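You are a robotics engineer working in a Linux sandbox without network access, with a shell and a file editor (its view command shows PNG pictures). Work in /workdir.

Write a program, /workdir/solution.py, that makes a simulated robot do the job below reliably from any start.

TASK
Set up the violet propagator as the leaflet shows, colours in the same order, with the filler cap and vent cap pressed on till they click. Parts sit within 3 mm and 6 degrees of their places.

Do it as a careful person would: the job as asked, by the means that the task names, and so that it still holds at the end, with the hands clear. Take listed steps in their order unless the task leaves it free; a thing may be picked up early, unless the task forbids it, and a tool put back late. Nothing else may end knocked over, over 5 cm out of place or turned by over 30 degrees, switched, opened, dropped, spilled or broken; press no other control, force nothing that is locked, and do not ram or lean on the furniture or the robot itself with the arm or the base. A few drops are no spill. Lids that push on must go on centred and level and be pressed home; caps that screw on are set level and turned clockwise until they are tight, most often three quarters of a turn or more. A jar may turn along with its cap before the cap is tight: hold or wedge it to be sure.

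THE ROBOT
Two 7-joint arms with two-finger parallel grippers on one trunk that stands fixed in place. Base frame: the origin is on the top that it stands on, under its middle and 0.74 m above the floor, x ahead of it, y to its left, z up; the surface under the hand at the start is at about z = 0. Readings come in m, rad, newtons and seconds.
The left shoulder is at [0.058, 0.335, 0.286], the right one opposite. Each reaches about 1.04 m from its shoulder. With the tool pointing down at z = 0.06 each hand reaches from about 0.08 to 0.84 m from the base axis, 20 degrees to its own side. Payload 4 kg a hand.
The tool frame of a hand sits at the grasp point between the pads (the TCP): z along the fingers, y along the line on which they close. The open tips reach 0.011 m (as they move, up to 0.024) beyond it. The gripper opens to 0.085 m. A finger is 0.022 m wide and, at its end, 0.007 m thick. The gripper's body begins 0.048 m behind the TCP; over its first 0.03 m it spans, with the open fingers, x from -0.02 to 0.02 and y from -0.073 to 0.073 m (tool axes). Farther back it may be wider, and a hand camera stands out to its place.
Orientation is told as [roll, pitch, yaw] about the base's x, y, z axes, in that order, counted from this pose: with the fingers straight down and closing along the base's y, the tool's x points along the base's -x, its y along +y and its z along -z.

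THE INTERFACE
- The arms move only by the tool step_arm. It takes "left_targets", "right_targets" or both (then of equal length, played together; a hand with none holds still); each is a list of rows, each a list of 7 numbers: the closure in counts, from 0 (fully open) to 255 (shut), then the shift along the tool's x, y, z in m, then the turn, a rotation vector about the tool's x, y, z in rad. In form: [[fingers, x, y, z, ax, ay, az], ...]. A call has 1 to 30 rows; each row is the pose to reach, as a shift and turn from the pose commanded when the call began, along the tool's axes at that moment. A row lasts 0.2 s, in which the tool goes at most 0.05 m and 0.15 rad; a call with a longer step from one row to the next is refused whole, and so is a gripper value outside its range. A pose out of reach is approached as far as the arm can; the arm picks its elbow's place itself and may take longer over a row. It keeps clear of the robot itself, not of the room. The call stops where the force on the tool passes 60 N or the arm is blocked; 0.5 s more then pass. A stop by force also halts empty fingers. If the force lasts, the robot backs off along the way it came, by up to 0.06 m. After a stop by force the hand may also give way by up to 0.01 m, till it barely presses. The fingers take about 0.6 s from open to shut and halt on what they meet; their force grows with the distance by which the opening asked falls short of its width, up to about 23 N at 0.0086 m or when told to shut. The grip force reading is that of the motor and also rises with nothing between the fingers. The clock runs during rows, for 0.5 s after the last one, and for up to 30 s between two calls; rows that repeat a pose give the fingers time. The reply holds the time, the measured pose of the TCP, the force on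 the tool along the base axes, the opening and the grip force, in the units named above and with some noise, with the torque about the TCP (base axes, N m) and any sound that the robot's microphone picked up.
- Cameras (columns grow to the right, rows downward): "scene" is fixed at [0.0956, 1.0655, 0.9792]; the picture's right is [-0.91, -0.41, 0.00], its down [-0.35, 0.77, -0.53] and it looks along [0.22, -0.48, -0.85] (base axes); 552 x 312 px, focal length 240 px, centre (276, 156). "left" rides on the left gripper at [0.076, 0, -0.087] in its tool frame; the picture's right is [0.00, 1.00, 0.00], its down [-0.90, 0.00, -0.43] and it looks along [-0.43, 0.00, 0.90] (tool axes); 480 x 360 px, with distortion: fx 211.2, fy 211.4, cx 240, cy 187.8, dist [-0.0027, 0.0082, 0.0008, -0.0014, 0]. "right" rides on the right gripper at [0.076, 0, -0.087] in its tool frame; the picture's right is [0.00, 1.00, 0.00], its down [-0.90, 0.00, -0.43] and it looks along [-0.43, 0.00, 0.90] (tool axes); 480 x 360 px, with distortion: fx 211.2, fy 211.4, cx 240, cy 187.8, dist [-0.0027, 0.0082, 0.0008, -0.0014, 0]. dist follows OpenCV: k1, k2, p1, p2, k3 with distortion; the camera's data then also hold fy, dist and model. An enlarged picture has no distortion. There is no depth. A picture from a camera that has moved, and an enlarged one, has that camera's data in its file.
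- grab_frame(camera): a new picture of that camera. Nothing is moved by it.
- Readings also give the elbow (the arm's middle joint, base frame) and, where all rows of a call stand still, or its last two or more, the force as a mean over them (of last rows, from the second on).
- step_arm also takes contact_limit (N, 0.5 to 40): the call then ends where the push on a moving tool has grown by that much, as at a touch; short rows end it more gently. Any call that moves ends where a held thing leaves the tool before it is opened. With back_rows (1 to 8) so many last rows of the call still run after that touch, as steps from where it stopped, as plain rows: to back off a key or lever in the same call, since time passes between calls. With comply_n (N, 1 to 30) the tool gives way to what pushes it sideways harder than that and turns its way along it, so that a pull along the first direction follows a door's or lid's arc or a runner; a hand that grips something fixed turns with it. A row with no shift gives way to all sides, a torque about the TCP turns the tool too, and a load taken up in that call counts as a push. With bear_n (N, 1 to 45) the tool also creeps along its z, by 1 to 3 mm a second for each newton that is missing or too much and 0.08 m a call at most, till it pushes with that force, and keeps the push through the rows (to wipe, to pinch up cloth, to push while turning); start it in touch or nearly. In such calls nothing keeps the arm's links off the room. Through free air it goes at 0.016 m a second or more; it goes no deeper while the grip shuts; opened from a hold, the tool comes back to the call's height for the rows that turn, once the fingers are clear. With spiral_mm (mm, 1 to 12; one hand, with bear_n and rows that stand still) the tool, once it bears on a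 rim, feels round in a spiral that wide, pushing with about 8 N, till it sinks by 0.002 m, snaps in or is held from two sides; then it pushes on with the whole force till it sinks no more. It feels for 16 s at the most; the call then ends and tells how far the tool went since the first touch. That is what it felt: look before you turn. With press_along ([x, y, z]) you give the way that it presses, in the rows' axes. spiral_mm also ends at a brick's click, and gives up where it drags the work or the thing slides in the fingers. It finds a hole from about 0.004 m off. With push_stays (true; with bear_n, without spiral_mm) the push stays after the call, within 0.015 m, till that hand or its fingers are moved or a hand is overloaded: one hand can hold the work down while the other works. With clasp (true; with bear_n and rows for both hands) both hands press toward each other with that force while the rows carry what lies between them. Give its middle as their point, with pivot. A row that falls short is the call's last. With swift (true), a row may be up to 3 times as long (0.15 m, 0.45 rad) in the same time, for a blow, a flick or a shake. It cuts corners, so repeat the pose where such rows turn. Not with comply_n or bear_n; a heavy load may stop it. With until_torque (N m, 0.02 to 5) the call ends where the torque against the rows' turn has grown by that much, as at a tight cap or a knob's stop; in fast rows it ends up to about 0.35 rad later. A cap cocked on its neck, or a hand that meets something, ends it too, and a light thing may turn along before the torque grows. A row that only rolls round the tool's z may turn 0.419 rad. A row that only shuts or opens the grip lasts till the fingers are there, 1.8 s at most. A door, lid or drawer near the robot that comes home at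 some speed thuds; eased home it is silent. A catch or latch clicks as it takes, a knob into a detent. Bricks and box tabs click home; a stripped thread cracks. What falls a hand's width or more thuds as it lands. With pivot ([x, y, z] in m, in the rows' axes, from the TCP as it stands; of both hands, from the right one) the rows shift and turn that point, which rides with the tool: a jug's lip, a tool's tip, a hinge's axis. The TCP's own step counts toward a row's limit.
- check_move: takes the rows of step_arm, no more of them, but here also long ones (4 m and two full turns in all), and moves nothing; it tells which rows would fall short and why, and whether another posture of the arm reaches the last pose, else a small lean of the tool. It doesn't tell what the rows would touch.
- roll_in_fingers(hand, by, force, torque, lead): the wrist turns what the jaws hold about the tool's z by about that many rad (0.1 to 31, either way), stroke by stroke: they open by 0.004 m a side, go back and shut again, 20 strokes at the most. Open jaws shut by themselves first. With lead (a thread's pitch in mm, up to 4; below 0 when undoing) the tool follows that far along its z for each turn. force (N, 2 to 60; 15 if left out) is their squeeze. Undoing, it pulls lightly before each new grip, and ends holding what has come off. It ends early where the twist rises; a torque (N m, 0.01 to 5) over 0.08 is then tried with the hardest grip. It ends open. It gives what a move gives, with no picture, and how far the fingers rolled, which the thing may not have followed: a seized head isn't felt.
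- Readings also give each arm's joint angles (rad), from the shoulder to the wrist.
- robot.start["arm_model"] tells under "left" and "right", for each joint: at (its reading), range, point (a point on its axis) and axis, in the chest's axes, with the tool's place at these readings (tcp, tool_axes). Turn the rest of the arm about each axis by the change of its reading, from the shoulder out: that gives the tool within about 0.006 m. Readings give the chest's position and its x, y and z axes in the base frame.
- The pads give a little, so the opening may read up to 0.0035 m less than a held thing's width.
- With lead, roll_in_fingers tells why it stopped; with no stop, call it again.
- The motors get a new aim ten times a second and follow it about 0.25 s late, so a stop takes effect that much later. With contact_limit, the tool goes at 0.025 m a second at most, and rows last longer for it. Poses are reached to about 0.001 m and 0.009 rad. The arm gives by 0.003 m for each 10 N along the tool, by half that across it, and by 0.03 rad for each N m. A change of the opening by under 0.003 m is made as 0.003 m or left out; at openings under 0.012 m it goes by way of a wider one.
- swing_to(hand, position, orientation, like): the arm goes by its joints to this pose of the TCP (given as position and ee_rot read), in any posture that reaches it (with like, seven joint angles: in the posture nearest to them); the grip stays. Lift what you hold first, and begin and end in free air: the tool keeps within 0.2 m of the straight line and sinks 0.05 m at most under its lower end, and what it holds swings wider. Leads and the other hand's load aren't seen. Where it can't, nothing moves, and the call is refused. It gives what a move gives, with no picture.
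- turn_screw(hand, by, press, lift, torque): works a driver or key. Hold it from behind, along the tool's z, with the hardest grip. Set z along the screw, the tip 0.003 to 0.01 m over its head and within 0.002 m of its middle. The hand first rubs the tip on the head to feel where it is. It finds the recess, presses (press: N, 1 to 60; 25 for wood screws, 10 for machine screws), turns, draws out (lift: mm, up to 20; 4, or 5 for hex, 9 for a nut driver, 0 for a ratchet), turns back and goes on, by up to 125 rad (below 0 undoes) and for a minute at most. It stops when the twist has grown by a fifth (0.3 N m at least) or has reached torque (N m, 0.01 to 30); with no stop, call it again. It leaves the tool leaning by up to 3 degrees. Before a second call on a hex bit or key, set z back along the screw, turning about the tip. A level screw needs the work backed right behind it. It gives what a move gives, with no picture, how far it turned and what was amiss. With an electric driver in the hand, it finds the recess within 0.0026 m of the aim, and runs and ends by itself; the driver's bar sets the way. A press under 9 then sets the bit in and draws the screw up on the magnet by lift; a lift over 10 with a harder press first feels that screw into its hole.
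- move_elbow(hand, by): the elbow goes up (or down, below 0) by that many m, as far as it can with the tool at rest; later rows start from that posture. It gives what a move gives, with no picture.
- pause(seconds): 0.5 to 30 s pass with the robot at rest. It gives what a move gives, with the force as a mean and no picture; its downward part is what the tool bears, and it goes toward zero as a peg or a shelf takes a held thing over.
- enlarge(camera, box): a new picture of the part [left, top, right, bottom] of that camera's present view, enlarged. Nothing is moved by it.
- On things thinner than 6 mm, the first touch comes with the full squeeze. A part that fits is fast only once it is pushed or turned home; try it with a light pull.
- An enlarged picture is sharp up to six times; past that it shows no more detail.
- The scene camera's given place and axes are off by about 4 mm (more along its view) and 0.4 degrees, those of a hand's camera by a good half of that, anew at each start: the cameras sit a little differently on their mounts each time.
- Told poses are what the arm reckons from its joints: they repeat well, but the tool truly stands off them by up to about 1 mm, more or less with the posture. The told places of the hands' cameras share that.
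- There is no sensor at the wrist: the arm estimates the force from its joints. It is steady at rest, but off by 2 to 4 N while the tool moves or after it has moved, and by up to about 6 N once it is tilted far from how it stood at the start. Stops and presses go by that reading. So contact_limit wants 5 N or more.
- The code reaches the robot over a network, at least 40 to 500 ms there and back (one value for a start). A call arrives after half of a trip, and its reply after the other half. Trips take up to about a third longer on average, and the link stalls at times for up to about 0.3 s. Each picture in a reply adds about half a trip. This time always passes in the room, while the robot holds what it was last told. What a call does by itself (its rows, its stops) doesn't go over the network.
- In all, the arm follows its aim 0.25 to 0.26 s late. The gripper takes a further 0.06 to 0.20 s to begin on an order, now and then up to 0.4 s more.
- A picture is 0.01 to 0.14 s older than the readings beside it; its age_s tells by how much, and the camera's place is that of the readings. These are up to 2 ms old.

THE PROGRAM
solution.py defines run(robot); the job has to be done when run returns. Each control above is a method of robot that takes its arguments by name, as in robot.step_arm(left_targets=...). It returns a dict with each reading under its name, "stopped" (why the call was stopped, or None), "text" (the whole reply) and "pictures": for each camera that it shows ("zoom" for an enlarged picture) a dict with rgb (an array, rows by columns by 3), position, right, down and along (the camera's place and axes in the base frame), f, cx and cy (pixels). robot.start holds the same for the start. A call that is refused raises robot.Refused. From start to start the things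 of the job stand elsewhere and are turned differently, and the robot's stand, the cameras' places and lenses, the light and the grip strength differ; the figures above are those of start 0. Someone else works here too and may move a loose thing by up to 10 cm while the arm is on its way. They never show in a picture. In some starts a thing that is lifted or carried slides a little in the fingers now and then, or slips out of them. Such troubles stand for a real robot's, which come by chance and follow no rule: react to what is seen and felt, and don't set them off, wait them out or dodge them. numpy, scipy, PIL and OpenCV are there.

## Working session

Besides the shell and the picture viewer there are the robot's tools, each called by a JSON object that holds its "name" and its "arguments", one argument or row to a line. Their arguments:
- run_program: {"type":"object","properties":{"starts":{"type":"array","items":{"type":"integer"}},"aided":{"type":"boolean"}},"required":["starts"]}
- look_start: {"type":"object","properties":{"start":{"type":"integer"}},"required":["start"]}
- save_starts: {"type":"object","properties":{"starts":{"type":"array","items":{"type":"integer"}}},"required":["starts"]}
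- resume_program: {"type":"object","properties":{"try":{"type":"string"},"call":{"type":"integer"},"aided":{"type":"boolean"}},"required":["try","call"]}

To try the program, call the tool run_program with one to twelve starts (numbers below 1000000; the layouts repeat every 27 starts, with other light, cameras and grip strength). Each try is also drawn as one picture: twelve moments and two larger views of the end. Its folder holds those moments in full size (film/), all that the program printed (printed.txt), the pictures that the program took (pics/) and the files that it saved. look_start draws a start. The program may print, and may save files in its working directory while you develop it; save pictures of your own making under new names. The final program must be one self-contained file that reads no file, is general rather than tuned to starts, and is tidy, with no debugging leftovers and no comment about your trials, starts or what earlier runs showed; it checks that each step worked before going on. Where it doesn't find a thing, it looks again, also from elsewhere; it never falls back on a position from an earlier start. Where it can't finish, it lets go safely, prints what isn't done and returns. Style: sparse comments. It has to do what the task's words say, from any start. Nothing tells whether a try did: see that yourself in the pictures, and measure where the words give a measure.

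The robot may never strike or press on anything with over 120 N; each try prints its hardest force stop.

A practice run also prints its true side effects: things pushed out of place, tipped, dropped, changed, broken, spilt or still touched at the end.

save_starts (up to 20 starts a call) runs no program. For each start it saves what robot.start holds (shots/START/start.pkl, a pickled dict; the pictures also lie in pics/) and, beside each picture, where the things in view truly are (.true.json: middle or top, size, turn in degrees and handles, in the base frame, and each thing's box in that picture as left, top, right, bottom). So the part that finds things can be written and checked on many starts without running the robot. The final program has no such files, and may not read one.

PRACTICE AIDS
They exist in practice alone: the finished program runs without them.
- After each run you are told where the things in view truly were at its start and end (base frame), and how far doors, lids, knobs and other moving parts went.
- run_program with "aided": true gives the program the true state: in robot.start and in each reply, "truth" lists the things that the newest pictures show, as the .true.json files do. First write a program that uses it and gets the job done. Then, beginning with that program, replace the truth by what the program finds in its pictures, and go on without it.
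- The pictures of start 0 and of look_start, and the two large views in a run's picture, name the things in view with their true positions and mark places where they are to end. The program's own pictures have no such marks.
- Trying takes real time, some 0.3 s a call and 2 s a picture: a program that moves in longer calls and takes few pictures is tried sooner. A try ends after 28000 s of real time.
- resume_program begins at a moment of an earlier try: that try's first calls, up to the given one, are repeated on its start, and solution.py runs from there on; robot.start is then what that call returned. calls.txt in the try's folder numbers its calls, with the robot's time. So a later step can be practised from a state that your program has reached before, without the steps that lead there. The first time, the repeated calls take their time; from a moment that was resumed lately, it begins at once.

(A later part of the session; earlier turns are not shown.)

```bash
cd /workdir; cat src/d_scene.py
```

```text
# ---------------------------------------------------------------- the things on the table

# How far a fitted pose may stray: along x, y and z, then about them.
STANDING = (20 * MM, 20 * MM, 0.3 * MM, 0.003, 0.003, 0.2)
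TUMBLED = (20 * MM, 20 * MM, 10 * MM, 0.3, 0.3, 0.3)
SLOTTED = (0.7 * MM, 2 * MM, 0.3 * MM, 0.1, 0.02, 0.03)
SEATED = (2 * MM, 2 * MM, 2 * MM, 0.05, 0.05, 0.05)
KNOWN = (1 * MM, 1 * MM, 0.3 * MM, 0.001, 0.001, 0.001)
GRIPPED = (1 * MM, 0.3 * MM, 1 * MM, 0.007, 0.027, 0.013)
PINCHED = (0.4 * MM, 0.2 * MM, 0.5 * MM, 0.004, 0.006, 0.004)
HINGED = (0.4 * MM, 0.3 * MM, 0.4 * MM, 0.01, 0.05, 0.01)

QUARTER = np.pi / 2
ROUND, HALF_TURN = np.arange(24) * np.pi / 12, (0, np.pi)
WORKPLACE = np.array([0.3, 0.35, 0])
SIDEWAYS, OVER = (0, QUARTER, 0), (0, np.pi, 0)


@dataclass
class Hold:
    """A way to take a part. Sizes are in mm."""

    pinch: tuple               # the deepest place for the finger tips
    width: float               # between the fingers
    yaws: tuple = (0,)         # turns of the hand
    side: tuple = (0, 0, 0)    # the turn from the part's top to the side that the hand comes from
    give: tuple = GRIPPED

    @property
    def point(self):
        return np.array(self.pinch) * MM

    def fits(self, opening):
        return max(self.width - 5.5, 0.8) < opening / MM < self.width + 2.5

    def grasp(self, yaw, pitch):
        """The tool's pose on the part; a leaning finger has its lowest corner near the pinch."""
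        pose = tool((0, 0, 0), 0, pitch)
        tips = 10 * MM * np.array([np.sign(pitch) * (np.cos(2 * pitch) - np.cos(pitch)), 0, abs(np.sin(pitch))])
        pose = shifted(pose, tips - pose[:3, 2] * tip_reach(self.width * MM))
        return frame(self.point, turn(self.side) @ turn(UP * yaw)) @ pose


@dataclass(eq=False)
class Thing:
    """A thing of the kit. Sizes are in mm, in its own frame, or in its support's for seat."""

    name: str
    shape: Shape
    colour: str = None
    alike: tuple = (0,)        # turns that make no difference to it
    holds: tuple = ()
    falls: tuple = ()          # turns after which it lies still on the table
    support: str = None
    seat: tuple = None
    entry: float = 0.0         # the height over its seat at which it is about to touch
    clear: float = 0.0         # the height over its seat at which it passes over the rest
    play: tuple = (1, 1)       # how far off it may come down, along x and y
    home: float = 8.0          # it is in, if it first bears no higher over its seat
    blind: bool = False        # it hides its seat when it is close to it
    clicks: bool = False

    def __post_init__(self):
        self.upright = flat(0, 0, 8 * MM * (self.shape is LABEL))
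        self.stances = [self.upright] + [self.shape.laid(about) for about in self.falls]
        self.stance = self.upright
        self.pose = self.hold = self.rides = None
        self.held = self.done = self.lost = False

    @property
    def middle(self):
        return apply(self.pose, self.shape.middle)

    @property
    def corners(self):
        return apply(self.pose, self.shape.corners)

    @property
    def slotted(self):
        return self.shape is LABEL and tilt_of(self.stance) < 0.3

    @property
    def handle(self):
        """Points round the piece of it that the fingers take."""
        pinch, near = self.holds[0].point, NECK.corners if self.shape is DOME else self.shape.corners
        return apply(self.pose, pinch + 1.2 * (near - pinch).clip(-0.06, 0.06))

    @property
    def overhead(self):
        """How far the hand has to rise from it to be clear."""
        return self.corners[:, 2].max() - apply(self.pose, self.hold.point)[2] + 0.022

    def turns(self, stance):
        """Whether a turn on the table makes a difference to it in this stance."""
        return self.alike is not ROUND or abs(stance[2, 2]) < 0.9

    def nearest(self, pose):
        """Of the poses that are alike to this one, that which is turned most like its own."""
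        return max((pose @ flat(0, 0, 0, angle) for angle in self.alike),
                   key=lambda other: other[:3, 0] @ self.pose[:3, 0])


def kit():
    """The parts in the order in which the leaflet puts them together, the trough first."""
    things = [Thing("trough", TROUGH, "green", HALF_TURN),
              Thing("holder", HOLDER, "grey", holds=[Hold((0, 14, 45), 7.6, (QUARTER, -QUARTER))],
                    support="trough", seat=(0, 0, 4), entry=47, clear=70, home=5)]
    things += [Thing(f"{colour} pot", POT, colour, ROUND, [Hold((0, 0, 37), 52)], [(0, 1.34, 0)],
                     support="holder", seat=(x, HOLE_Y, 6.7), entry=36, clear=55, play=(1.5, 1.5))
               for colour, x in zip(ORDER, PLACES_X)]
    by_faces, by_edges = Hold((0, 0, 27), 2, give=PINCHED), Hold((0, 2, 34), 26, (QUARTER, -QUARTER), (QUARTER, 0, 0), HINGED)
    things += [Thing(f"{colour} label", LABEL, colour, HALF_TURN, [by_faces, by_edges], [(QUARTER, 0, 0)],
                     support="holder", seat=(x, SLOT_Y, 40), entry=15, clear=35, play=(1, 0.3))
               for colour, x in zip(ORDER, PLACES_X)]
    return things + [
        Thing("filler cap", FILLER, "red", ROUND, [Hold((0, 0, 7), 23.6), Hold((0, 0, 11), 23.6, side=OVER)], [SIDEWAYS, OVER],
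              support="holder", seat=(0, FILLER_Y, 40), entry=10, clear=35, play=(0.5, 0.5), home=5, clicks=True),
        Thing("dome", DOME, None, HALF_TURN, [Hold((0, 0, 78), 34, ROUND[:12])],
              support="trough", seat=(0, 0, 40), entry=9, clear=70, play=(0.5, 0.5), home=3.5, blind=True),
        Thing("vent cap", VENT, "green", ROUND, [Hold((0, 0, 3), 38), Hold((0, 0, 10), 38, side=OVER)], [SIDEWAYS, OVER],
              support="dome", seat=(0, 0, 87.3), entry=10, clear=62, play=(0.5, 0.5), home=4.5, blind=True, clicks=True)]


def colour_share(fit, views):
    """The share of a shape's visible surface that has its colour."""
    hits, back = [], inv(fit.pose)
    for view in views:
        outline = np.clip(view.project(apply(fit.pose, fit.shape.corners)), 0, view.size - 1)
        pixels = np.stack(np.meshgrid(*np.linspace(outline.min(0), outline.max(0), 32)[1:-1].T), -1).reshape(-1, 2)
        met, points = fit.shape.coloured(apply(back, view.eye), apply(back, view.ground(pixels, 0)))
        points = apply(fit.pose, points[met])
        hits += list(view.at(view.colours[fit.colour], points[view.shows(points, fit.blockers)]))
    return np.sum(hits) / max(len(hits), 8)


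def plainness(fit, views):
    """How evenly a round shape's top is shaded, from 0 to 1."""
    top = apply(fit.pose, np.vstack([ring(0, 0, part * fit.shape.high[0] / MM, fit.shape.high[2] / MM)
                                     for part in (0.2, 0.4, 0.6, 0.8)]))
    spreads = [view.at(view.tint[..., 1], top).std() for view in views if view.shows(top).all()]
    return 1 / (1 + (np.median(spreads or [0.2]) / 0.2) ** 4)


def best_covers(shape, colour, starts, views, skip, turning, rising=False):
    """Distinct poses at which the shape covers its colour best, with their scores."""
    def score(pose):
        return overlap(shape, colour, pose, views, skip)

    swing, kept = 3 / shape.length * turning, []
    found = [climb(score, pose, min(shape.length / 5, 0.03), swing, np.eye(3)[:2 + rising])
             for pose in sorted(starts, key=score, reverse=True)[:8 + 4 * turning]]
    for value, pose in sorted(found, key=lambda entry: -entry[0]):
        if all(gap(pose, other) > 0.01 or turning and norm(turn_of(pose @ inv(other))) > 0.45 for _, other in kept):
            kept.append((value, pose))
    return kept[:3]


def rim_search(views, skip, centre, radius, half_x, half_y):
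    """Poses at which a pale outline of this size lies on the table, the best first."""
    cell = 3 * MM
    count = int(radius / cell)
    axis = np.arange(-count, count + 1) * cell
    grid = np.stack([*np.meshgrid(axis + centre[0], axis + centre[1]), np.full((len(axis),) * 2, cell / 2)], -1)
    total, weight = np.zeros((2, len(axis), len(axis)), np.float32)
    for view, hidden in zip(views, skip):
        pixels = view.project(grid).astype(np.float32)
        pale = cv2.remap(view.tint[..., 2] - view.tint[..., 0] * 0.8, pixels, None, cv2.INTER_LINEAR)
        ridge = cv2.morphologyEx(cv2.GaussianBlur(pale, (0, 0), 0.8), cv2.MORPH_TOPHAT, np.ones((7, 7)))
        shown = cv2.erode(cv2.remap(1 - hidden.astype(np.float32), pixels, None, cv2.INTER_NEAREST), np.ones((5, 5)))
        shown /= norm(grid - view.eye, axis=2) ** 3
        total += np.minimum(ridge, 0.15) * shown
        weight += shown
    ridge = total / (weight + 1e-6)
    ridge -= cv2.blur(ridge, (9, 9)) * (weight > 0)
    a, b, found = round(half_x / cell), round(half_y / cell), []
    for degrees in range(0, 180, 2):
        rotation = cv2.getRotationMatrix2D((count, count), degrees, 1)
        turned = cv2.warpAffine(ridge, rotation, ridge.shape)
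        long = cv2.dilate(cv2.blur(turned, (a, 1)), np.ones((3, 1)))
        short = cv2.dilate(cv2.blur(turned, (1, 2 * b)), np.ones((1, 3)))
        sides = [np.roll(long, (j * b, i * a // 2), (0, 1)) for i in (-1, 1) for j in (-1, 1)]
        sides += [np.roll(short, i * a, 1) for i in (-1, 1)]
        score = sum(np.sqrt(np.maximum(side, 0)) for side in sides)
        _, best, _, where = cv2.minMaxLoc(score)
        x, y = (cv2.invertAffineTransform(rotation) @ (*where, 1) - count) * cell + centre[:2]
        found.append((best, flat(x, y, 0, np.radians(degrees))))
    return sorted(found, key=lambda entry: -entry[0])


def raised_points(views):
    """Points above the table that two pictures agree on."""
    sift, features, points = cv2.SIFT_create(contrastThreshold=0.02), [], [np.zeros((0, 3))]
    for view in views:
        grey = cv2.normalize(view.tint.mean(2), None, 0, 255, cv2.NORM_MINMAX, cv2.CV_8U)
        spots, marks = sift.detectAndCompute(grey, view.open.astype(np.uint8))
        if len(spots) > 2:
            rays = np.c_[(cv2.KeyPoint_convert(spots) - view.centre) / view.f, np.ones(len(spots))]
            features.append((view.eye, (rays / norm(rays, axis=1)[:, None]) @ view.pose[:3, :3].T, marks))
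    for (eye_a, rays_a, marks_a), (eye_b, rays_b, marks_b) in itertools.combinations(features, 2):
        pairs = np.array([(m.queryIdx, m.trainIdx) for m, n in cv2.BFMatcher().knnMatch(marks_a, marks_b, 2)
                          if m.distance < 0.8 * n.distance], int).reshape(-1, 2)
        a, b = rays_a[pairs[:, 0]], rays_b[pairs[:, 1]]
        normal = np.cross(a, b)
        sine = norm(normal, axis=1) + 1e-9
        far = np.sum(np.cross(eye_b - eye_a, b) * normal, 1) / sine ** 2
        met = (np.abs(normal @ (eye_b - eye_a)) / sine < 4 * MM) & (sine > 0.12) & (far > 0.1) & (far < 1.0)
        points.append((eye_a + a * far[:, None])[met])
    points = np.vstack(points)
    return points[(points[:, 2] > 0.02) & (points[:, 2] < 0.28)]


def leaflets_among(points):
    """Leaning sheets through the points: the pose of each foot's middle, and its half width."""
    found = []
    while len(points) > 12:
        best = np.zeros(len(points), bool)
        for yaw in np.radians(np.arange(360)):
            depth = points @ (-np.sin(yaw), np.cos(yaw), -LEAN)
            near = np.abs(depth[:, None] - depth[::1 + len(depth) // 60]) < 7 * MM
            if near.sum(0).max() > best.sum():
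                best, best_yaw = near[:, near.sum(0).argmax()], yaw
        along = points @ (np.cos(best_yaw), np.sin(best_yaw), 0)
        window = best & (np.abs(along - along[best, None] - 0.2) < 0.21)
        best = window[window.sum(1).argmax()]
        if best.sum() < 12 or np.ptp(points[best, 2]) < 0.08:
            break
        depth = points @ (-np.sin(best_yaw), np.cos(best_yaw), -LEAN)
        slope, offset = np.polyfit(along[best], depth[best], 1)
        low, high = along[best].min(), along[best].max()
        middle = (low + high) / 2
        pose = flat(0, 0, 0, best_yaw) @ flat(middle, offset + slope * middle, 0, slope)
        found.append((pose, np.clip(0.41 - (high - low) / 2, 0.21, 0.26)))
        points = points[np.abs(apply(inv(pose), points)[:, 0]) > 0.25]
    return found


class Scene:
    def __init__(self):
        self.things = {thing.name: thing for thing in kit() + [Thing("stand", STAND)]}
        self.leaflets, self.clutter, self.visited, self.places = [], [], [], []

    def __getitem__(self, name):
        return self.things[name]

    def others(self, *left_out):
        return [thing for thing in self.things.values() if thing.pose is not None and thing not in left_out]

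    def riders(self, thing):
        return [other for other in self.others(thing) if thing.pose is not None and thing.rides and other.rides == thing.rides]

    def seat(self, thing):
        return self[thing.support].pose @ flat(*np.array(thing.seat) * MM)

    def place(self, thing, pose):
        """Notes where a thing is, and so where those are that move with it."""
        for other in self.riders(thing):
            other.pose = level(pose @ inv(thing.pose)) @ other.pose
        thing.pose, thing.lost = pose, False
        self.visited.append(thing.corners[:, :2])

    def blockers(self, thing, pose):
        """What may hide a thing, if it is at pose."""
        riders = self.riders(thing)
        poses = {other: level(pose @ inv(thing.pose)) @ other.pose if other in riders else other.pose
                 for other in self.others(thing)}
        return [(other.shape.cover, at, 0.3 * MM if other.held else 1 * MM) for other, at in poses.items()
                if gap(at, pose) < (other.shape.length + thing.shape.length) / 2 + 0.12]

    def fit(self, thing, pose, views, reach, give=STANDING, rest=None, shape=None, **options):
        rest = slid(thing.stance, pose) if rest is None else rest
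        fit = Fit(shape or thing.shape, thing.colour, pose, give, self.blockers(thing, pose), rest, **options)
        fit.settle(views, reach)
        dome = self["dome"]
        if thing.colour and not (thing.shape is TROUGH and (dome.held or dome.done)):
            fit.share = colour_share(fit, views)
        fit.score = fit.support ** 3 * fit.share ** 0.5
        return fit

    def refit(self, thing, views, reach):
        if thing.slotted:
            return self.fit(thing, thing.pose, views, reach, SLOTTED, pivot=UP * 7 * MM)
        return self.fit(thing, thing.pose, views, reach)

    def measure(self, thing, views):
        """The best fit of a thing at its place, or near it if it may have been moved."""
        fit, starts = self.refit(thing, views, 5 * MM), []
        if fit.score < 0.7 and thing.shape.length > 0.1:
            starts += [thing.pose @ flat(x * MM, y * MM) for x, y in ((12, 0), (-12, 0), (24, 0), (-24, 0), (0, 12), (0, -12))]
        if fit.score < (0.7 if starts else 0.25) and thing.shape is not STAND:
            starts += [other.pose for other in self.search(thing, views[:1], thing.middle, 0.15)]
        others = [self.fit(thing, pose, views, 5 * MM) for pose in starts]
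        return max([fit] + [other for other in others if other.score > 1.15 * fit.score], key=lambda fit: fit.score)

    def taken(self, view, thing):
        """The pixels that the hand, a leaflet or another thing like this one accounts for."""
        mask = ~view.open
        for pose, half in self.leaflets:
            mask |= view.paint([sheet(half)], pose)
        for other in self.others(thing, *self.riders(thing)):
            if other.held or thing.colour in (other.colour, None) or other.shape is POT and thing.colour in ("green", "grey"):
                mask |= view.paint(other.shape.cover + other.shape.solids, other.pose, 3 * MM)
        return mask

    @staticmethod
    def guesses(thing, stance, views, skip, centre, radius):
        """Poses in a stance that put the thing on a patch of its colour."""
        shape, guesses = thing.shape, []
        heights = apply(stance, shape.corners)[:, 2]
        for view, hidden in zip(views, skip):
            own, light = view.colours[thing.colour] & ~hidden, (view.tint - view.camera.table).mean(2)
            patches = [own & (light < limit) for limit in ((9, -0.15, -0.5) if thing.colour == "grey" else (9,))]
            patches += [view.colours["green"] & ~hidden] * (shape is POT)
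            for middle, yaw, length in itertools.chain(*(
                    blobs(view, patch, heights.min() + (0.1 if shape is HOLDER else 0.75) * np.ptp(heights)) for patch in patches)):
                pose = flat(*middle, 0, yaw) @ frame((0, 0, stance[2, 3]), stance[:3, :3])
                pose[:2, 3] += middle - apply(pose, shape.middle)[:2]
                if (0.25 < length / shape.length < 2.4 and norm(middle - centre[:2]) < radius + shape.length / 2
                        and all(gap(pose, other) > 8 * MM for other in guesses)):
                    guesses.append(pose)
        turns = ROUND[::4] if abs(stance[2, 2]) < 0.9 else {HOLDER: HALF_TURN, LABEL: ROUND[:12:4]}.get(shape, (0,))
        return [frame(middle) @ flat(0, 0, 0, angle) @ frame(-middle) @ pose
                for pose in guesses for middle in [apply(pose, shape.middle)] for angle in turns]

    def search(self, thing, views, centre, radius, tumbled=False):
        """Fits of a thing within radius of centre, the likeliest first.

        If it may have tumbled, it is also tried lying down and resting on other things.
        """
        shape, skip, fits = thing.shape, [self.taken(view, thing) for view in views], []
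        for stance in thing.stances if tumbled else [thing.stance]:
            if shape is DOME:
                found = rim_search(views, skip, centre, radius + 0.18, 162 * MM, 54 * MM)[:1]
            else:
                starts = [pose for floor in ((0, 0.04, 0.11) if tumbled else (0,))
                          for pose in self.guesses(thing, shifted(stance, UP * floor), views, skip, centre, radius)]
                found = best_covers(shape, thing.colour, starts, views, skip, thing.turns(stance), tumbled)
            for score, pose in found:
                free = tumbled and self.fit(thing, pose, views, 8 * MM, TUMBLED, pose)
                pose = slid(stance, free.pose if tumbled else pose)
                fit = self.fit(thing, pose, views, 6 * MM, rest=pose)
                if tumbled and free.score > 1.3 * fit.score:
                    fit, free.rest = free, free.pose
                fit.score *= score * (plainness(fit, views) if shape is VENT and stance is thing.upright else 1)
                fits.append(fit)
        return sorted(fits, key=lambda fit: -fit.score)

    def search_labels(self, views, centre, radius):
        """Finds the labels as the row in which their stand holds them."""
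        skip, starts = [], []
        for view in views:
            skip.append(~view.open)
            for pot in self.others():
                if pot.shape is POT:
                    skip[-1] |= view.paint(POT.cover, pot.pose, 3 * MM)
            spots = [(colour, middle) for colour in ORDER
                     for middle, _, length in blobs(view, view.colours[colour] & ~skip[-1], 0.045)
                     if length < 0.05 and norm(middle - centre[:2]) < radius]
            for (colour_a, a), (colour_b, b) in itertools.combinations(spots, 2):
                steps = round(norm(b - a) / 0.04)
                if 1 <= steps <= 3 and colour_a != colour_b:
                    pose = flat(*(a + b) / 2, 8 * MM, np.arctan2(*(b - a)[::-1]))
                    starts += [pose @ flat(0.04 * (k - (3 - steps) / 2), 0) for k in range(4 - steps)]
        best = 0.9
        for _, row in best_covers(ROW, "label", starts, views, skip, True):
            places = [row @ flat(x * MM, 0) for x in STAND_X]
            scores = np.sqrt([[overlap(LABEL, colour, place, views, skip) for place in places] for colour in ORDER])
            match = linear_sum_assignment(scores, maximize=True)
            if scores[match].sum() > best:
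                best = scores[match].sum()
                for colour, k in zip(ORDER, match[1]):
                    self[f"{colour} label"].pose, self[f"{colour} label"].rides = places[k], "stand"
                self["stand"].pose, self["stand"].rides = shifted(row, -UP * 8 * MM), "stand"
        return best > 0.9

    def search_clutter(self, views, bases):
        """Coloured things that are no part of the kit, as spots on the table."""
        spots = np.mgrid[-0.3:0.8:0.01, -0.6:1.3:0.01, 0.015:0.02].reshape(3, -1).T
        seen, strange = np.zeros((2, len(spots)))
        for view in views:
            known = ~view.open | view.paint(MAST + bases, np.eye(4))
            for pose, half in self.leaflets:
                known |= view.paint([sheet(half)], pose)
            for thing in self.others():
                known |= view.paint(thing.shape.cover + thing.shape.solids, thing.pose, 6 * MM)
            shown = view.frames(spots)
            shown[shown] = ~view.at(known, spots[shown])
            seen += shown
            strange[shown] += view.at(view.colours["yellow"] | view.colours["green"], spots[shown])
        self.clutter = list(spots[(strange > 0.5 * seen) & (strange > 1), :2])

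    def take_stock(self, views, bases):
        """Finds all things in a sweep's pictures; gives whether each was seen clearly."""
        self.leaflets = leaflets_among(raised_points(views))
        loose = [thing for thing in self.things.values() if thing.shape not in (LABEL, STAND)]
        for thing in self.things.values():
            thing.pose = thing.rides = None
        for thing in loose:
            fits = self.search(thing, views, WORKPLACE, 0.85)
            thing.lost = True
            if fits and fits[0].score > 0.015:
                self.place(thing, fits[0].pose)
        self["trough"].rides = "trough"
        found = self.search_labels(views, WORKPLACE, 0.85)
        self.places = [thing.middle[:2] for thing in self.others()]
        self.search_clutter(views, bases)
        return found and not any(thing.lost for thing in loose)
```

```bash
cd /workdir; cat src/e_room.py; cat tools/t_plan.py tools/tail_dev.py
```

```text
# ---------------------------------------------------------------- keeping clear

class Room:
    """What one arm has to keep clear of, as maps of heights with ever wider margins."""

    CORNER, CELLS = np.array([-0.8, -1.2]), (2000, 2800)
    COSTS = {25: 0.0, 15: 0.1, 8: 0.4, 4: 1.0, 2: 2.0, 0: 5.0}

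    def __init__(self, scene, arm, other, left_out=()):
        self.arm, self.other, self.dice = arm, other.body(other.joints), np.random.default_rng(0)
        blocks = [apply(thing.pose, solid.corners) for thing in scene.others(*left_out) for solid in thing.shape.bulk]
        blocks += [apply(pose, rect(0, 97 + z * LEAN / 2, half / MM, 97 - z * LEAN / 2, z + 12))
                   for pose, half in scene.leaflets for z in range(0, 265, 12)]
        blocks += [ring(*spot / MM, 20, 135) for spot in scene.clutter]
        self.walls = ConvexHull(np.vstack([block[:, :2] for block in blocks] + scene.visited)).equations
        blocks += [solid.corners for solid in MAST]
        blocks += [ring(*each.kin.shoulder[:2] / MM, 50, 340) for each in (arm, other)]
        outlines = sorted(((int(np.ceil(block[:, 2].max() / MM)), cv2.convexHull(self.cells(block)[:, ::-1].copy()))
                           for block in blocks), key=lambda entry: entry[0])
        self.heights = {}
        for margin in (55, *self.COSTS):
            self.heights[margin] = heights = np.zeros(self.CELLS, np.int16)
            for top, outline in outlines:
                cv2.fillConvexPoly(heights, outline, top)
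                cv2.polylines(heights, [outline], True, top, max(1, 2 * margin))

    def cells(self, points):
        return np.clip(np.round((points[:, :2] - self.CORNER) / MM), 0, np.array(self.CELLS) - 1).astype(np.int32)

    def free(self, points, margin, upward=1.0):
        i, j = self.cells(points).T
        return bool(np.all(points[:, 2] / MM - margin * upward > self.heights[margin][i, j]))

    def outside(self, points):
        """How far the points stand out of the space that is known to have no wall in it."""
        return max(0.0, (points[:, :2] @ self.walls[:, :2].T + self.walls[:, 2]).max())

    def arm_free(self, joints):
        body = self.arm.body(joints)
        return (norm(body[:, :2], axis=1).min() > 0.1 and cdist(body, self.other).min() > 0.125
                and self.free(body[24:-3], 55))

    def rate(self, pose, widths, lift):
        """The cost of having the hand at pose and straight above it, with the joint angles."""
        cost = 0.0
        for width in widths:
            hand = hand_points(round(width / MM))
            upward = np.clip((hand[:, 2].max() - hand[:, 2] - 0.01) / 0.05, 0, 1)
            points = apply(pose, hand) + UP * 2 * MM
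            cost = max(cost, next((c for m, c in self.COSTS.items() if self.free(points, m, upward)), np.inf))
        outside = self.outside(points[::20])
        if cost == np.inf or outside > 0.12:
            return np.inf, None
        postures = []
        for height in (0, lift):
            postures.append(self.arm.kin.posture(shifted(pose, UP * height)))
            if postures[-1] is None or not self.arm_free(postures[-1]):
                return np.inf, None
        spare = np.min(np.abs(np.array(postures)[:, :, None] - self.arm.kin.range))
        return cost + 20 * outside + 8 * max(0, 0.25 - spare) + 3 * max(0, 0.7 - postures[1][3]), postures[0]

    def passable(self, start, end, margin):
        arm = self.arm
        points = hand_points(round(arm.width / MM))[::2]
        if arm.held:
            points = np.vstack([points, apply(arm.grip, arm.held.shape.skin[::2])])
        tilt = max(tilt_of(arm.kin.forward(joints)[0] @ arm.grip) for joints in (start, end)) if arm.held else 0
        count = int(np.max(np.abs(end - start) * (50, 50, 40, 40, 25, 25, 15)) * (15 / margin) ** 0.5) + 1
        for part in self.dice.permutation(np.linspace(0, 1, count + 1)):
            joints = start + part * (end - start)
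            pose = arm.kin.forward(joints)[0]
            world = apply(pose, points)
            if (not self.free(world, margin) or self.outside(world[::20]) > 0.13 or not self.arm_free(joints)
                    or arm.held and tilt_of(pose @ arm.grip) > tilt + 0.4):
                return False
        return True

    def waypoint(self, start, end):
        """A posture somewhere between two others, or None."""
        arm = self.arm
        along, turned = (arm.kin.forward(start + part * (end - start))[0] for part in self.dice.uniform(-0.1, 1.1, 2))
        if arm.held:
            like = arm.kin.forward((start, end)[self.dice.integers(2)])[0]
            turned = flat(0, 0, 0, yaw_of(turned) - yaw_of(like)) @ like
        bearing = arm.kin.bearing(along[:3, 3]) + self.dice.normal(0, 0.2)
        position = arm.kin.around(bearing, self.dice.uniform(0.14, 0.66), self.dice.uniform(0.12, 0.42))
        return arm.kin.posture(frame(position, turned[:3, :3]))

    def route(self, goal):
        """Postures that lead from over the hand's place to over the goal."""
        arm, ends = self.arm, []
        for pose in (arm.pose, goal):
            lifted = [(rise, arm.kin.posture(shifted(pose, UP * rise), 0.02)) for rise in (0, 0.03, 0.06, 0.1, 0.16, 0.24)]
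            ends.append([(rise, joints) for rise, joints in lifted if joints is not None])
        ends[0] = [(0, arm.joints)] + [entry for entry in ends[0] if entry[0]]
        for margin, extra in ((15, 0), (15, 100), (8, 250), (4, 250)) if ends[1] else ():
            entries = ends[0] + ends[1] + [(0, self.waypoint(arm.joints, ends[1][0][1])) for _ in range(extra)]
            role = [0] * len(ends[0]) + [1] * len(ends[1]) + [2] * extra
            kept = [k for k, (_, joints) in enumerate(entries) if joints is not None and self.passable(joints, joints, margin)]
            nodes = np.array([entries[k][1] for k in kept]).reshape(-1, 7)
            costs = np.full((len(kept) + 2,) * 2, np.inf)
            costs[:-2, :-2] = cdist(nodes, nodes, w=(1, 4, 1, 1, 0.5, 0.5, 0.3)) + 0.3
            for node, k in enumerate(kept):
                if role[k] < 2:
                    costs[node, role[k] - 2] = costs[role[k] - 2, node] = 0.01 + 6 * entries[k][0]
            checked = set()
            for _ in range(400):
                before = dijkstra(costs, indices=len(kept), return_predecessors=True)[1]
                if before[-1] < 0:
                    break
                path = [before[-1]]
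                while before[path[0]] != len(kept):
                    path.insert(0, before[path[0]])
                for a, b in zip(path, path[1:]):
                    if (a, b) not in checked and not self.passable(nodes[a], nodes[b], margin):
                        costs[a, b] = costs[b, a] = np.inf
                        break
                    checked.add((a, b))
                else:
                    return entries[kept[path[0]]][0], nodes[path]
        raise Trouble(f"the {arm.name} arm finds no free way")

    def travel(self, goal):
        arm = self.arm
        for _ in range(3):
            rise, knots = self.route(goal)
            if not rise:
                break
            arm.rise(rise)
        else:
            raise Trouble(f"the {arm.name} arm finds no way out")
        for start, end in zip(knots, knots[1:]):
            hops = int(np.max(np.abs(end - start) / (0.8, 0.8, 1.5, 1.2, 1.5, 1.5, 2.6))) + 1
            for joints in np.linspace(start, end, hops + 1)[1:]:
                arm.swing(joints)
        if gap(arm.pose, goal) > 4 * MM:
            arm.go(goal)

    def viewpoint(self, point, distance, dislike=lambda pose: 0):
        """A free pose of the tool that aims the camera at point, past what the hand holds."""
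        arm, options = self.arm, []
        leans = [arm.pose] if arm.held else [tool((0, 0, 0), 0, pitch) for pitch in (-0.3, 0, 0.25, 0.5, 0.75, 1.0)]
        aim = distance * np.array([0, -0.4 if arm.held else -0.15, 1])
        for yaw, lean in itertools.product(np.arange(16) * np.pi / 8, leans):
            pose = frame(rotation=turn(UP * yaw) @ lean[:3, :3])
            pose[:3, 3] = point - apply(pose @ MOUNT, aim)
            cost, joints = self.rate(pose, [arm.width], 0.02)
            if cost < 1 and self.passable(joints, joints, 15):
                options.append((3 * cost + dislike(pose) + 0.15 * norm(joints - arm.joints), len(options), pose))
        if not options:
            raise Trouble(f"the {arm.name} arm finds no place to look from")
        return min(options)[2]
exec(open('/workdir/tools/off.py').read())
import time
class R: pass
def world(s):
    r=R(); r.start=pickle.load(open(f'/workdir/shots/{s}/start.pkl','rb')); J=Job(r); T=truth(s); S=J.scene
    for k,n in NAMES.items():
        if n in T: S.place(S[k],tpose(T[n]))
    if s==12:
        st=tpose(T['label stand']) if 'label stand' in T else tpose([t for n,t in T.items() if 'stand' in n][0])
        for c,x in zip(('blue','purple','pink','yellow'),STAND_X): S[c+' label'].pose=st@flat(x*MM,0,8*MM)
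    if S['filler cap'].pose is None: S['filler cap'].pose=flat(.13,.2)
    a,b=S['blue label'].pose,S['yellow label'].pose; S['stand'].pose=flat(*((a+b)/2)[:2,3],0,yaw_of(a))
    if 'propagator leaflet' in T: S.leaflets=[(tpose(T['propagator leaflet'])@flat(0,-.0965),.215)]
    else: S.leaflets=[(flat(T['water trough']['centre'][0]+(.09 if abs(T['water trough']['yaw']+90)<20 else .2),T['water trough']['centre'][1],0,-np.pi/2),.215)]
    if 'hanger hook' in T: S.clutter=[np.array(T['hanger hook']['centre'][:2])+d for d in ((.01,0),(-.01,0),(0,.01),(0,-.01))]
    for b in np.radians([95,63,31,-1,-30,-58]): S.visited.append(apply(tool(J.arms[0].kin.around(b,.31,.36),b+np.pi,.05),hand_points(85)[::50])[:,:2])
    for a in J.arms: a.pose=J.parking(a); a.joints=a.kin.posture(a.pose)
    return J
def jump(a,room,goal):
    rise,kn=room.route(goal); a.pose=goal; a.joints=a.kin.posture(goal); return rise,len(kn)
if __name__=='__main__':
  for s in map(int,sys.argv[1:]):
    J=world(s); S=J.scene; out=[]; t0=time.time()
    for th in S.things.values():
        if not th.support: continue
        p=J.plan(th,S.seat(th))
        if not p: out.append(th.name+':NONE'); th.pose=S.seat(th); continue
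        a,g=p; o=J.other(a); o.pose=J.parking(o); o.joints=o.kin.posture(o.pose)
        pitch=np.arcsin(-g[2,0]) if 0 else np.arcsin(g[2,0])
        txt=f'{th.name[:2]}{th.name.split()[-1][0]}:{a.name[0].upper() if a.name=="right" else ""}{pitch:.2f}'.replace('0.00','0').replace('-0 ','0')
        try:
            a.width=th.width*MM+.014; c1=J.room(a,th).rate(th.pose@g,[th.width*MM+.006],0)[0]
            jump(a,J.room(a),shifted(th.pose@g,UP*J.overhead(th)))
            a.held,a.grip=th,inv(g); a.width=th.width*MM; a.pose=shifted(th.pose@g,UP*.035); a.joints=a.kin.posture(a.pose,0)
            room=J.room(a); c2,q,t=min(J.options(room,th,S.seat(th),g,th.clear*MM),key=lambda e:e[0]+.15*abs(e[1][6]-a.joints[6]))
            jump(a,room,shifted(t,UP*th.clear*MM))
            if c1>1.1 or c2>1.1: txt+=f'({c1:.1f},{c2:.1f})'
        except Trouble as e: txt+='!'+str(e)
        a.held=None; th.pose=S.seat(th); out.append(txt)
    print(s,*[o for o in out if len(o)>9 or 'R' in o or o[:2]=='do'],'%.0fs'%(time.time()-t0),flush=True)


# ======== development only ========
import re, pickle, os, time, traceback
LOG={'n':0,'views':[],'calls':0,'pivots':[],'quiet':0}
def F(a,k=1): return np.array2string(np.array(a)*1.0,precision=k,suppress_small=True,separator=',').replace(' ','')
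def PD(a,b):
    d=inv(a)@b; return F(d[:3,3]/MM)+F(np.degrees(turn_of(d)))
LOGF=open('log.txt','w'); _print=print
def print(*a,**k):
    if k: return _print(*a,**k)
    _print(*a); say('PRINT',*a)
def say(*a): print('%4d %6.1f'%(LOG['calls'],LOG.get('t',0)),*a,file=LOGF,flush=True)
_note=Arm.note
def note(s,r):
    _note(s,r); LOG['t']=r['t']
Arm.note=note
_call=Arm.call
def call(s,control,**k):
    p0=s.pose
    try: _call(s,control,**k)
    except s.robot.Refused as e: say('   REFUSED',e,F(s.joints,2),k.get('like') and F(k['like'],2),F(s.pose[:3,3],3),k.get('position') and F(k['position'],3)); raise
    except Trouble as e: say('   STOP',control,(s.stopped or '')[-130:-45],F(p0[:3,3]/MM),F(s.pose[:3,3]/MM),'w %.1f'%(s.width/MM),*[l for l in s.text.splitlines() if 'heard' in l]); raise
    finally: LOG['calls']+=1
    opts={a:b for a,b in k.items() if a not in('left_targets','right_targets','hand','position','orientation','like')}
    snd=[l for l in s.text.splitlines() if any(w in l.lower() for w in ('click','thud','sound','heard','crack','snap'))]
    if opts or s.stopped or snd: say('   ',s.name[0],control,opts,'moved',F((s.pose-p0)[:3,3]/MM),'z %.1f'%(s.pose[2,3]/MM),'F',F(s.force),'w %.1f'%(s.width/MM),re.sub(r'stopped in row (\d+) .*the force on the tool changed.*',r'TOUCH\1',s.stopped or '')[:200],*snd)
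Arm.call=call
_look=Arm.look
def look(s,*a,**k):
    v=_look(s,*a,**k); LOG['calls']+=1; v.id=LOG['calls']; return v
Arm.look=look
_vinit=View.__init__
def vinit(s,picture,camera,width):
    _vinit(s,picture,camera,width); s.raw=(picture,width)
View.__init__=vinit
def keep(f,views,p,reach):
    LOG['views'].append(([v.id for v in views],[v.raw for v in views],views[0].camera.fix.copy(),views[0].camera.table,[k for k,x in globals().items() if x is f.shape][0]+'/'+str(f.colour),p,f.pose,f.rest,f.firmness,reach,f.blockers and [([x.corners for x in b[0]],b[1],b[2]) for b in f.blockers]))
    LOG['pivots'].append(f.pivot)
_settle,_refine=Fit.settle,Fit.refine
def settle(f,views,reach):
    p=f.pose; _settle(f,views,reach)
    if len(views)<8: keep(f,views,p,reach)
def refine(f,views,reaches,camera=None):
    p=f.pose; _refine(f,views,reaches,camera)
    if camera: keep(f,views,p,reaches[0]); say('  calib#%d'%(len(LOG['views'])-1),F(camera.fix[:3,3]/MM),F(turn_of(camera.fix)*1e3),'sup %.2f'%f.support)
Fit.settle,Fit.refine=settle,refine
_fit=Scene.fit
def fit(s,thing,pose,views,*a,**k):
    f=_fit(s,thing,pose,views,*a,**k)
    if len(views)<8 and not LOG['quiet']:
        rel=' seat '+PD(s.seat(thing),f.pose) if thing.support and s[thing.support].pose is not None and gap(s.seat(thing),f.pose)<.09 else ''
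        say('  fit#%d'%(len(LOG['views'])-1),thing.name,'sup %.2f col %.2f'%(f.support,f.share),'at',F(f.pose[:3,3]/MM),'%.1f'%np.degrees(yaw_of(f.pose)),'chg',PD(pose,f.pose),rel)
    return f
Scene.fit=fit
_lower=Job.lower
def lower(arm,h):
    r=_lower(arm,h); say('  LEFT %.1f of %.1f'%(r/MM,h/MM),arm.held.name if arm.held else 'tips'); return r
Job.lower=staticmethod(lower)
def quiet(name):
    old=getattr(Scene,name)
    def new(s,thing,*a,**k):
        LOG['quiet']+=1; n0=len(LOG['views'])
        try: r=old(s,thing,*a,**k)
        finally: LOG['quiet']-=1
        if not LOG['quiet']:
            def no(f): return next((i for i in range(n0,len(LOG['views'])) if LOG['views'][i][6] is f.pose),-1)
            for f in (r[:2] if isinstance(r,list) else [r]):
                say('  %s#%d'%(name,no(f)),thing.name,'score %.2f sup %.2f col %.2f'%(f.score,f.support,f.share),'at',F(f.pose[:3,3]/MM),'%.1f'%np.degrees(yaw_of(f.pose)),'tilt %.0f'%np.degrees(tilt_of(f.pose)),*(['chg',PD(thing.pose,thing.nearest(f.pose))] if name=='measure' else ['free'*(f.rest is f.pose)]))
        return r
    setattr(Scene,name,new)
quiet('search'); quiet('measure')
_cs=Job.seated
def cs(s,arm,t):
    r=_cs(s,arm,t); say('  SEAT',t.name,r); return r
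Job.seated=cs
_cg=Job.check_grip
def cg(s,arm,*a):
    g=arm.grip; _cg(s,arm,*a); d=arm.grip@inv(g); p=arm.held.hold.point; say('  GRIP',arm.held.name,F((apply(arm.grip,p)-apply(g,p))/MM),F(np.degrees(turn_of(d))))
Job.check_grip=cg
_sweep=Job.sweep
def sweep(s):
    V=_sweep(s); say('SWEEP',len(V))
    if not os.path.exists('survey.pkl'): pickle.dump((s.left.robot.start.get('arm_model'),None,[v.raw[0] for v in V]),open('survey.pkl','wb'))
    return V
Job.sweep=sweep
_plan=Job.plan
def plan(s,thing):
    t=time.process_time(); p=_plan(s,thing); h=thing.pose@p[2]
    say('PLAN',thing.name,p[0].name,'hold',[x is p[1] for x in thing.holds].index(True),'yaw %.0f'%np.degrees(yaw_of(h)),'pitch %.0f'%np.degrees(np.arcsin(h[2,0])),'inpart %.0f'%(180-np.degrees(tilt_of(p[2]))),'%.1fs'%(time.process_time()-t))
    return p
Job.plan=plan
def wrap_state(name):
    old=getattr(Job,name)
    def new(s,*a,**k):
        if name in('seek','put_down'): say(name.upper(),getattr(a[0],'name',''))
        r=old(s,*a,**k)
        st=dict(things={n:{k:getattr(t,k) for k in ('pose','rides','stance','held','done','lost')} for n,t in s.scene.things.items()},holds={n:[x is t.hold for x in t.holds].index(True) for n,t in s.scene.things.items() if t.hold},scene={k:getattr(s.scene,k) for k in ('leaflets','clutter','visited','places')},
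            arms=[dict(cam=vars(a.camera),closure=a.closure,held=a.held and a.held.name,grip=a.grip,joints=a.joints,width=a.width) for a in s.arms],model=s.left.robot.start.get('arm_model'))
        pickle.dump(st,open('state%03d.pkl'%LOG['calls'],'wb')); say('STATE after',name,*[x.name for x in a if isinstance(x,Thing)])
        if name=='take' and DROPS.get(a[0].name): fumble(r,DROPS[a[0].name].pop(0))
        return r
    setattr(Job,name,new)
DROPS={}
def fumble(arm,how):
    """(dx,dy,dz,turn about tool y): moves by that in world axes and opens at 2/3 of the way"""
    d=inv(arm.pose)@shifted(arm.pose,np.array(how[:3]))@twist((0,0,0,0,how[3],0)); way=np.r_[d[:3,3],turn_of(d)]; n=max(5,int(abs(how[3])/.12)+1)
    rows=[[255 if k<n-1 else 0,*map(float,way*k/n)] for k in range(1,n+1)]+[[0,*map(float,way)]]*2+[[255,*map(float,way)]]*4
    say('FUMBLE',arm.held.name,how); arm.call('step_arm',left_targets=rows)
for _n in ('prepare','take','set_in','seek','put_down'): wrap_state(_n)
def restore(job,st):
    for n,d in st['things'].items():
        t=job.scene[n]; vars(t).update(d)
        if np.allclose(t.stance,t.upright): t.stance=t.upright
    for n,k in st['holds'].items(): job.scene[n].hold=job.scene[n].holds[k]
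    vars(job.scene).update(st['scene'])
    for a,d in zip(job.arms,st['arms']):
        vars(a.camera).update(d['cam']); a.closure=d['closure']; a.held=d['held'] and job.scene[d['held']]; a.grip=d['grip']
def run(robot):
    try:
        if RESUME: robot.start.setdefault('arm_model',RESUME['model']); LOG['calls']=RESUME['calls']
        job=Job(robot)
        if RESUME: restore(job,RESUME)
        else: job.prepare()
        try: MAIN(job)
        except Trouble as e: say('GAVE UP',e)
        job.finish()
    except Exception: say(traceback.format_exc()); _print(traceback.format_exc()[-160:])
    pickle.dump([v+(p,) for v,p in zip(LOG['views'],LOG['pivots'])],open('fits.pkl','wb'))
RESUME=None
def MAIN(job): job.assemble()
```

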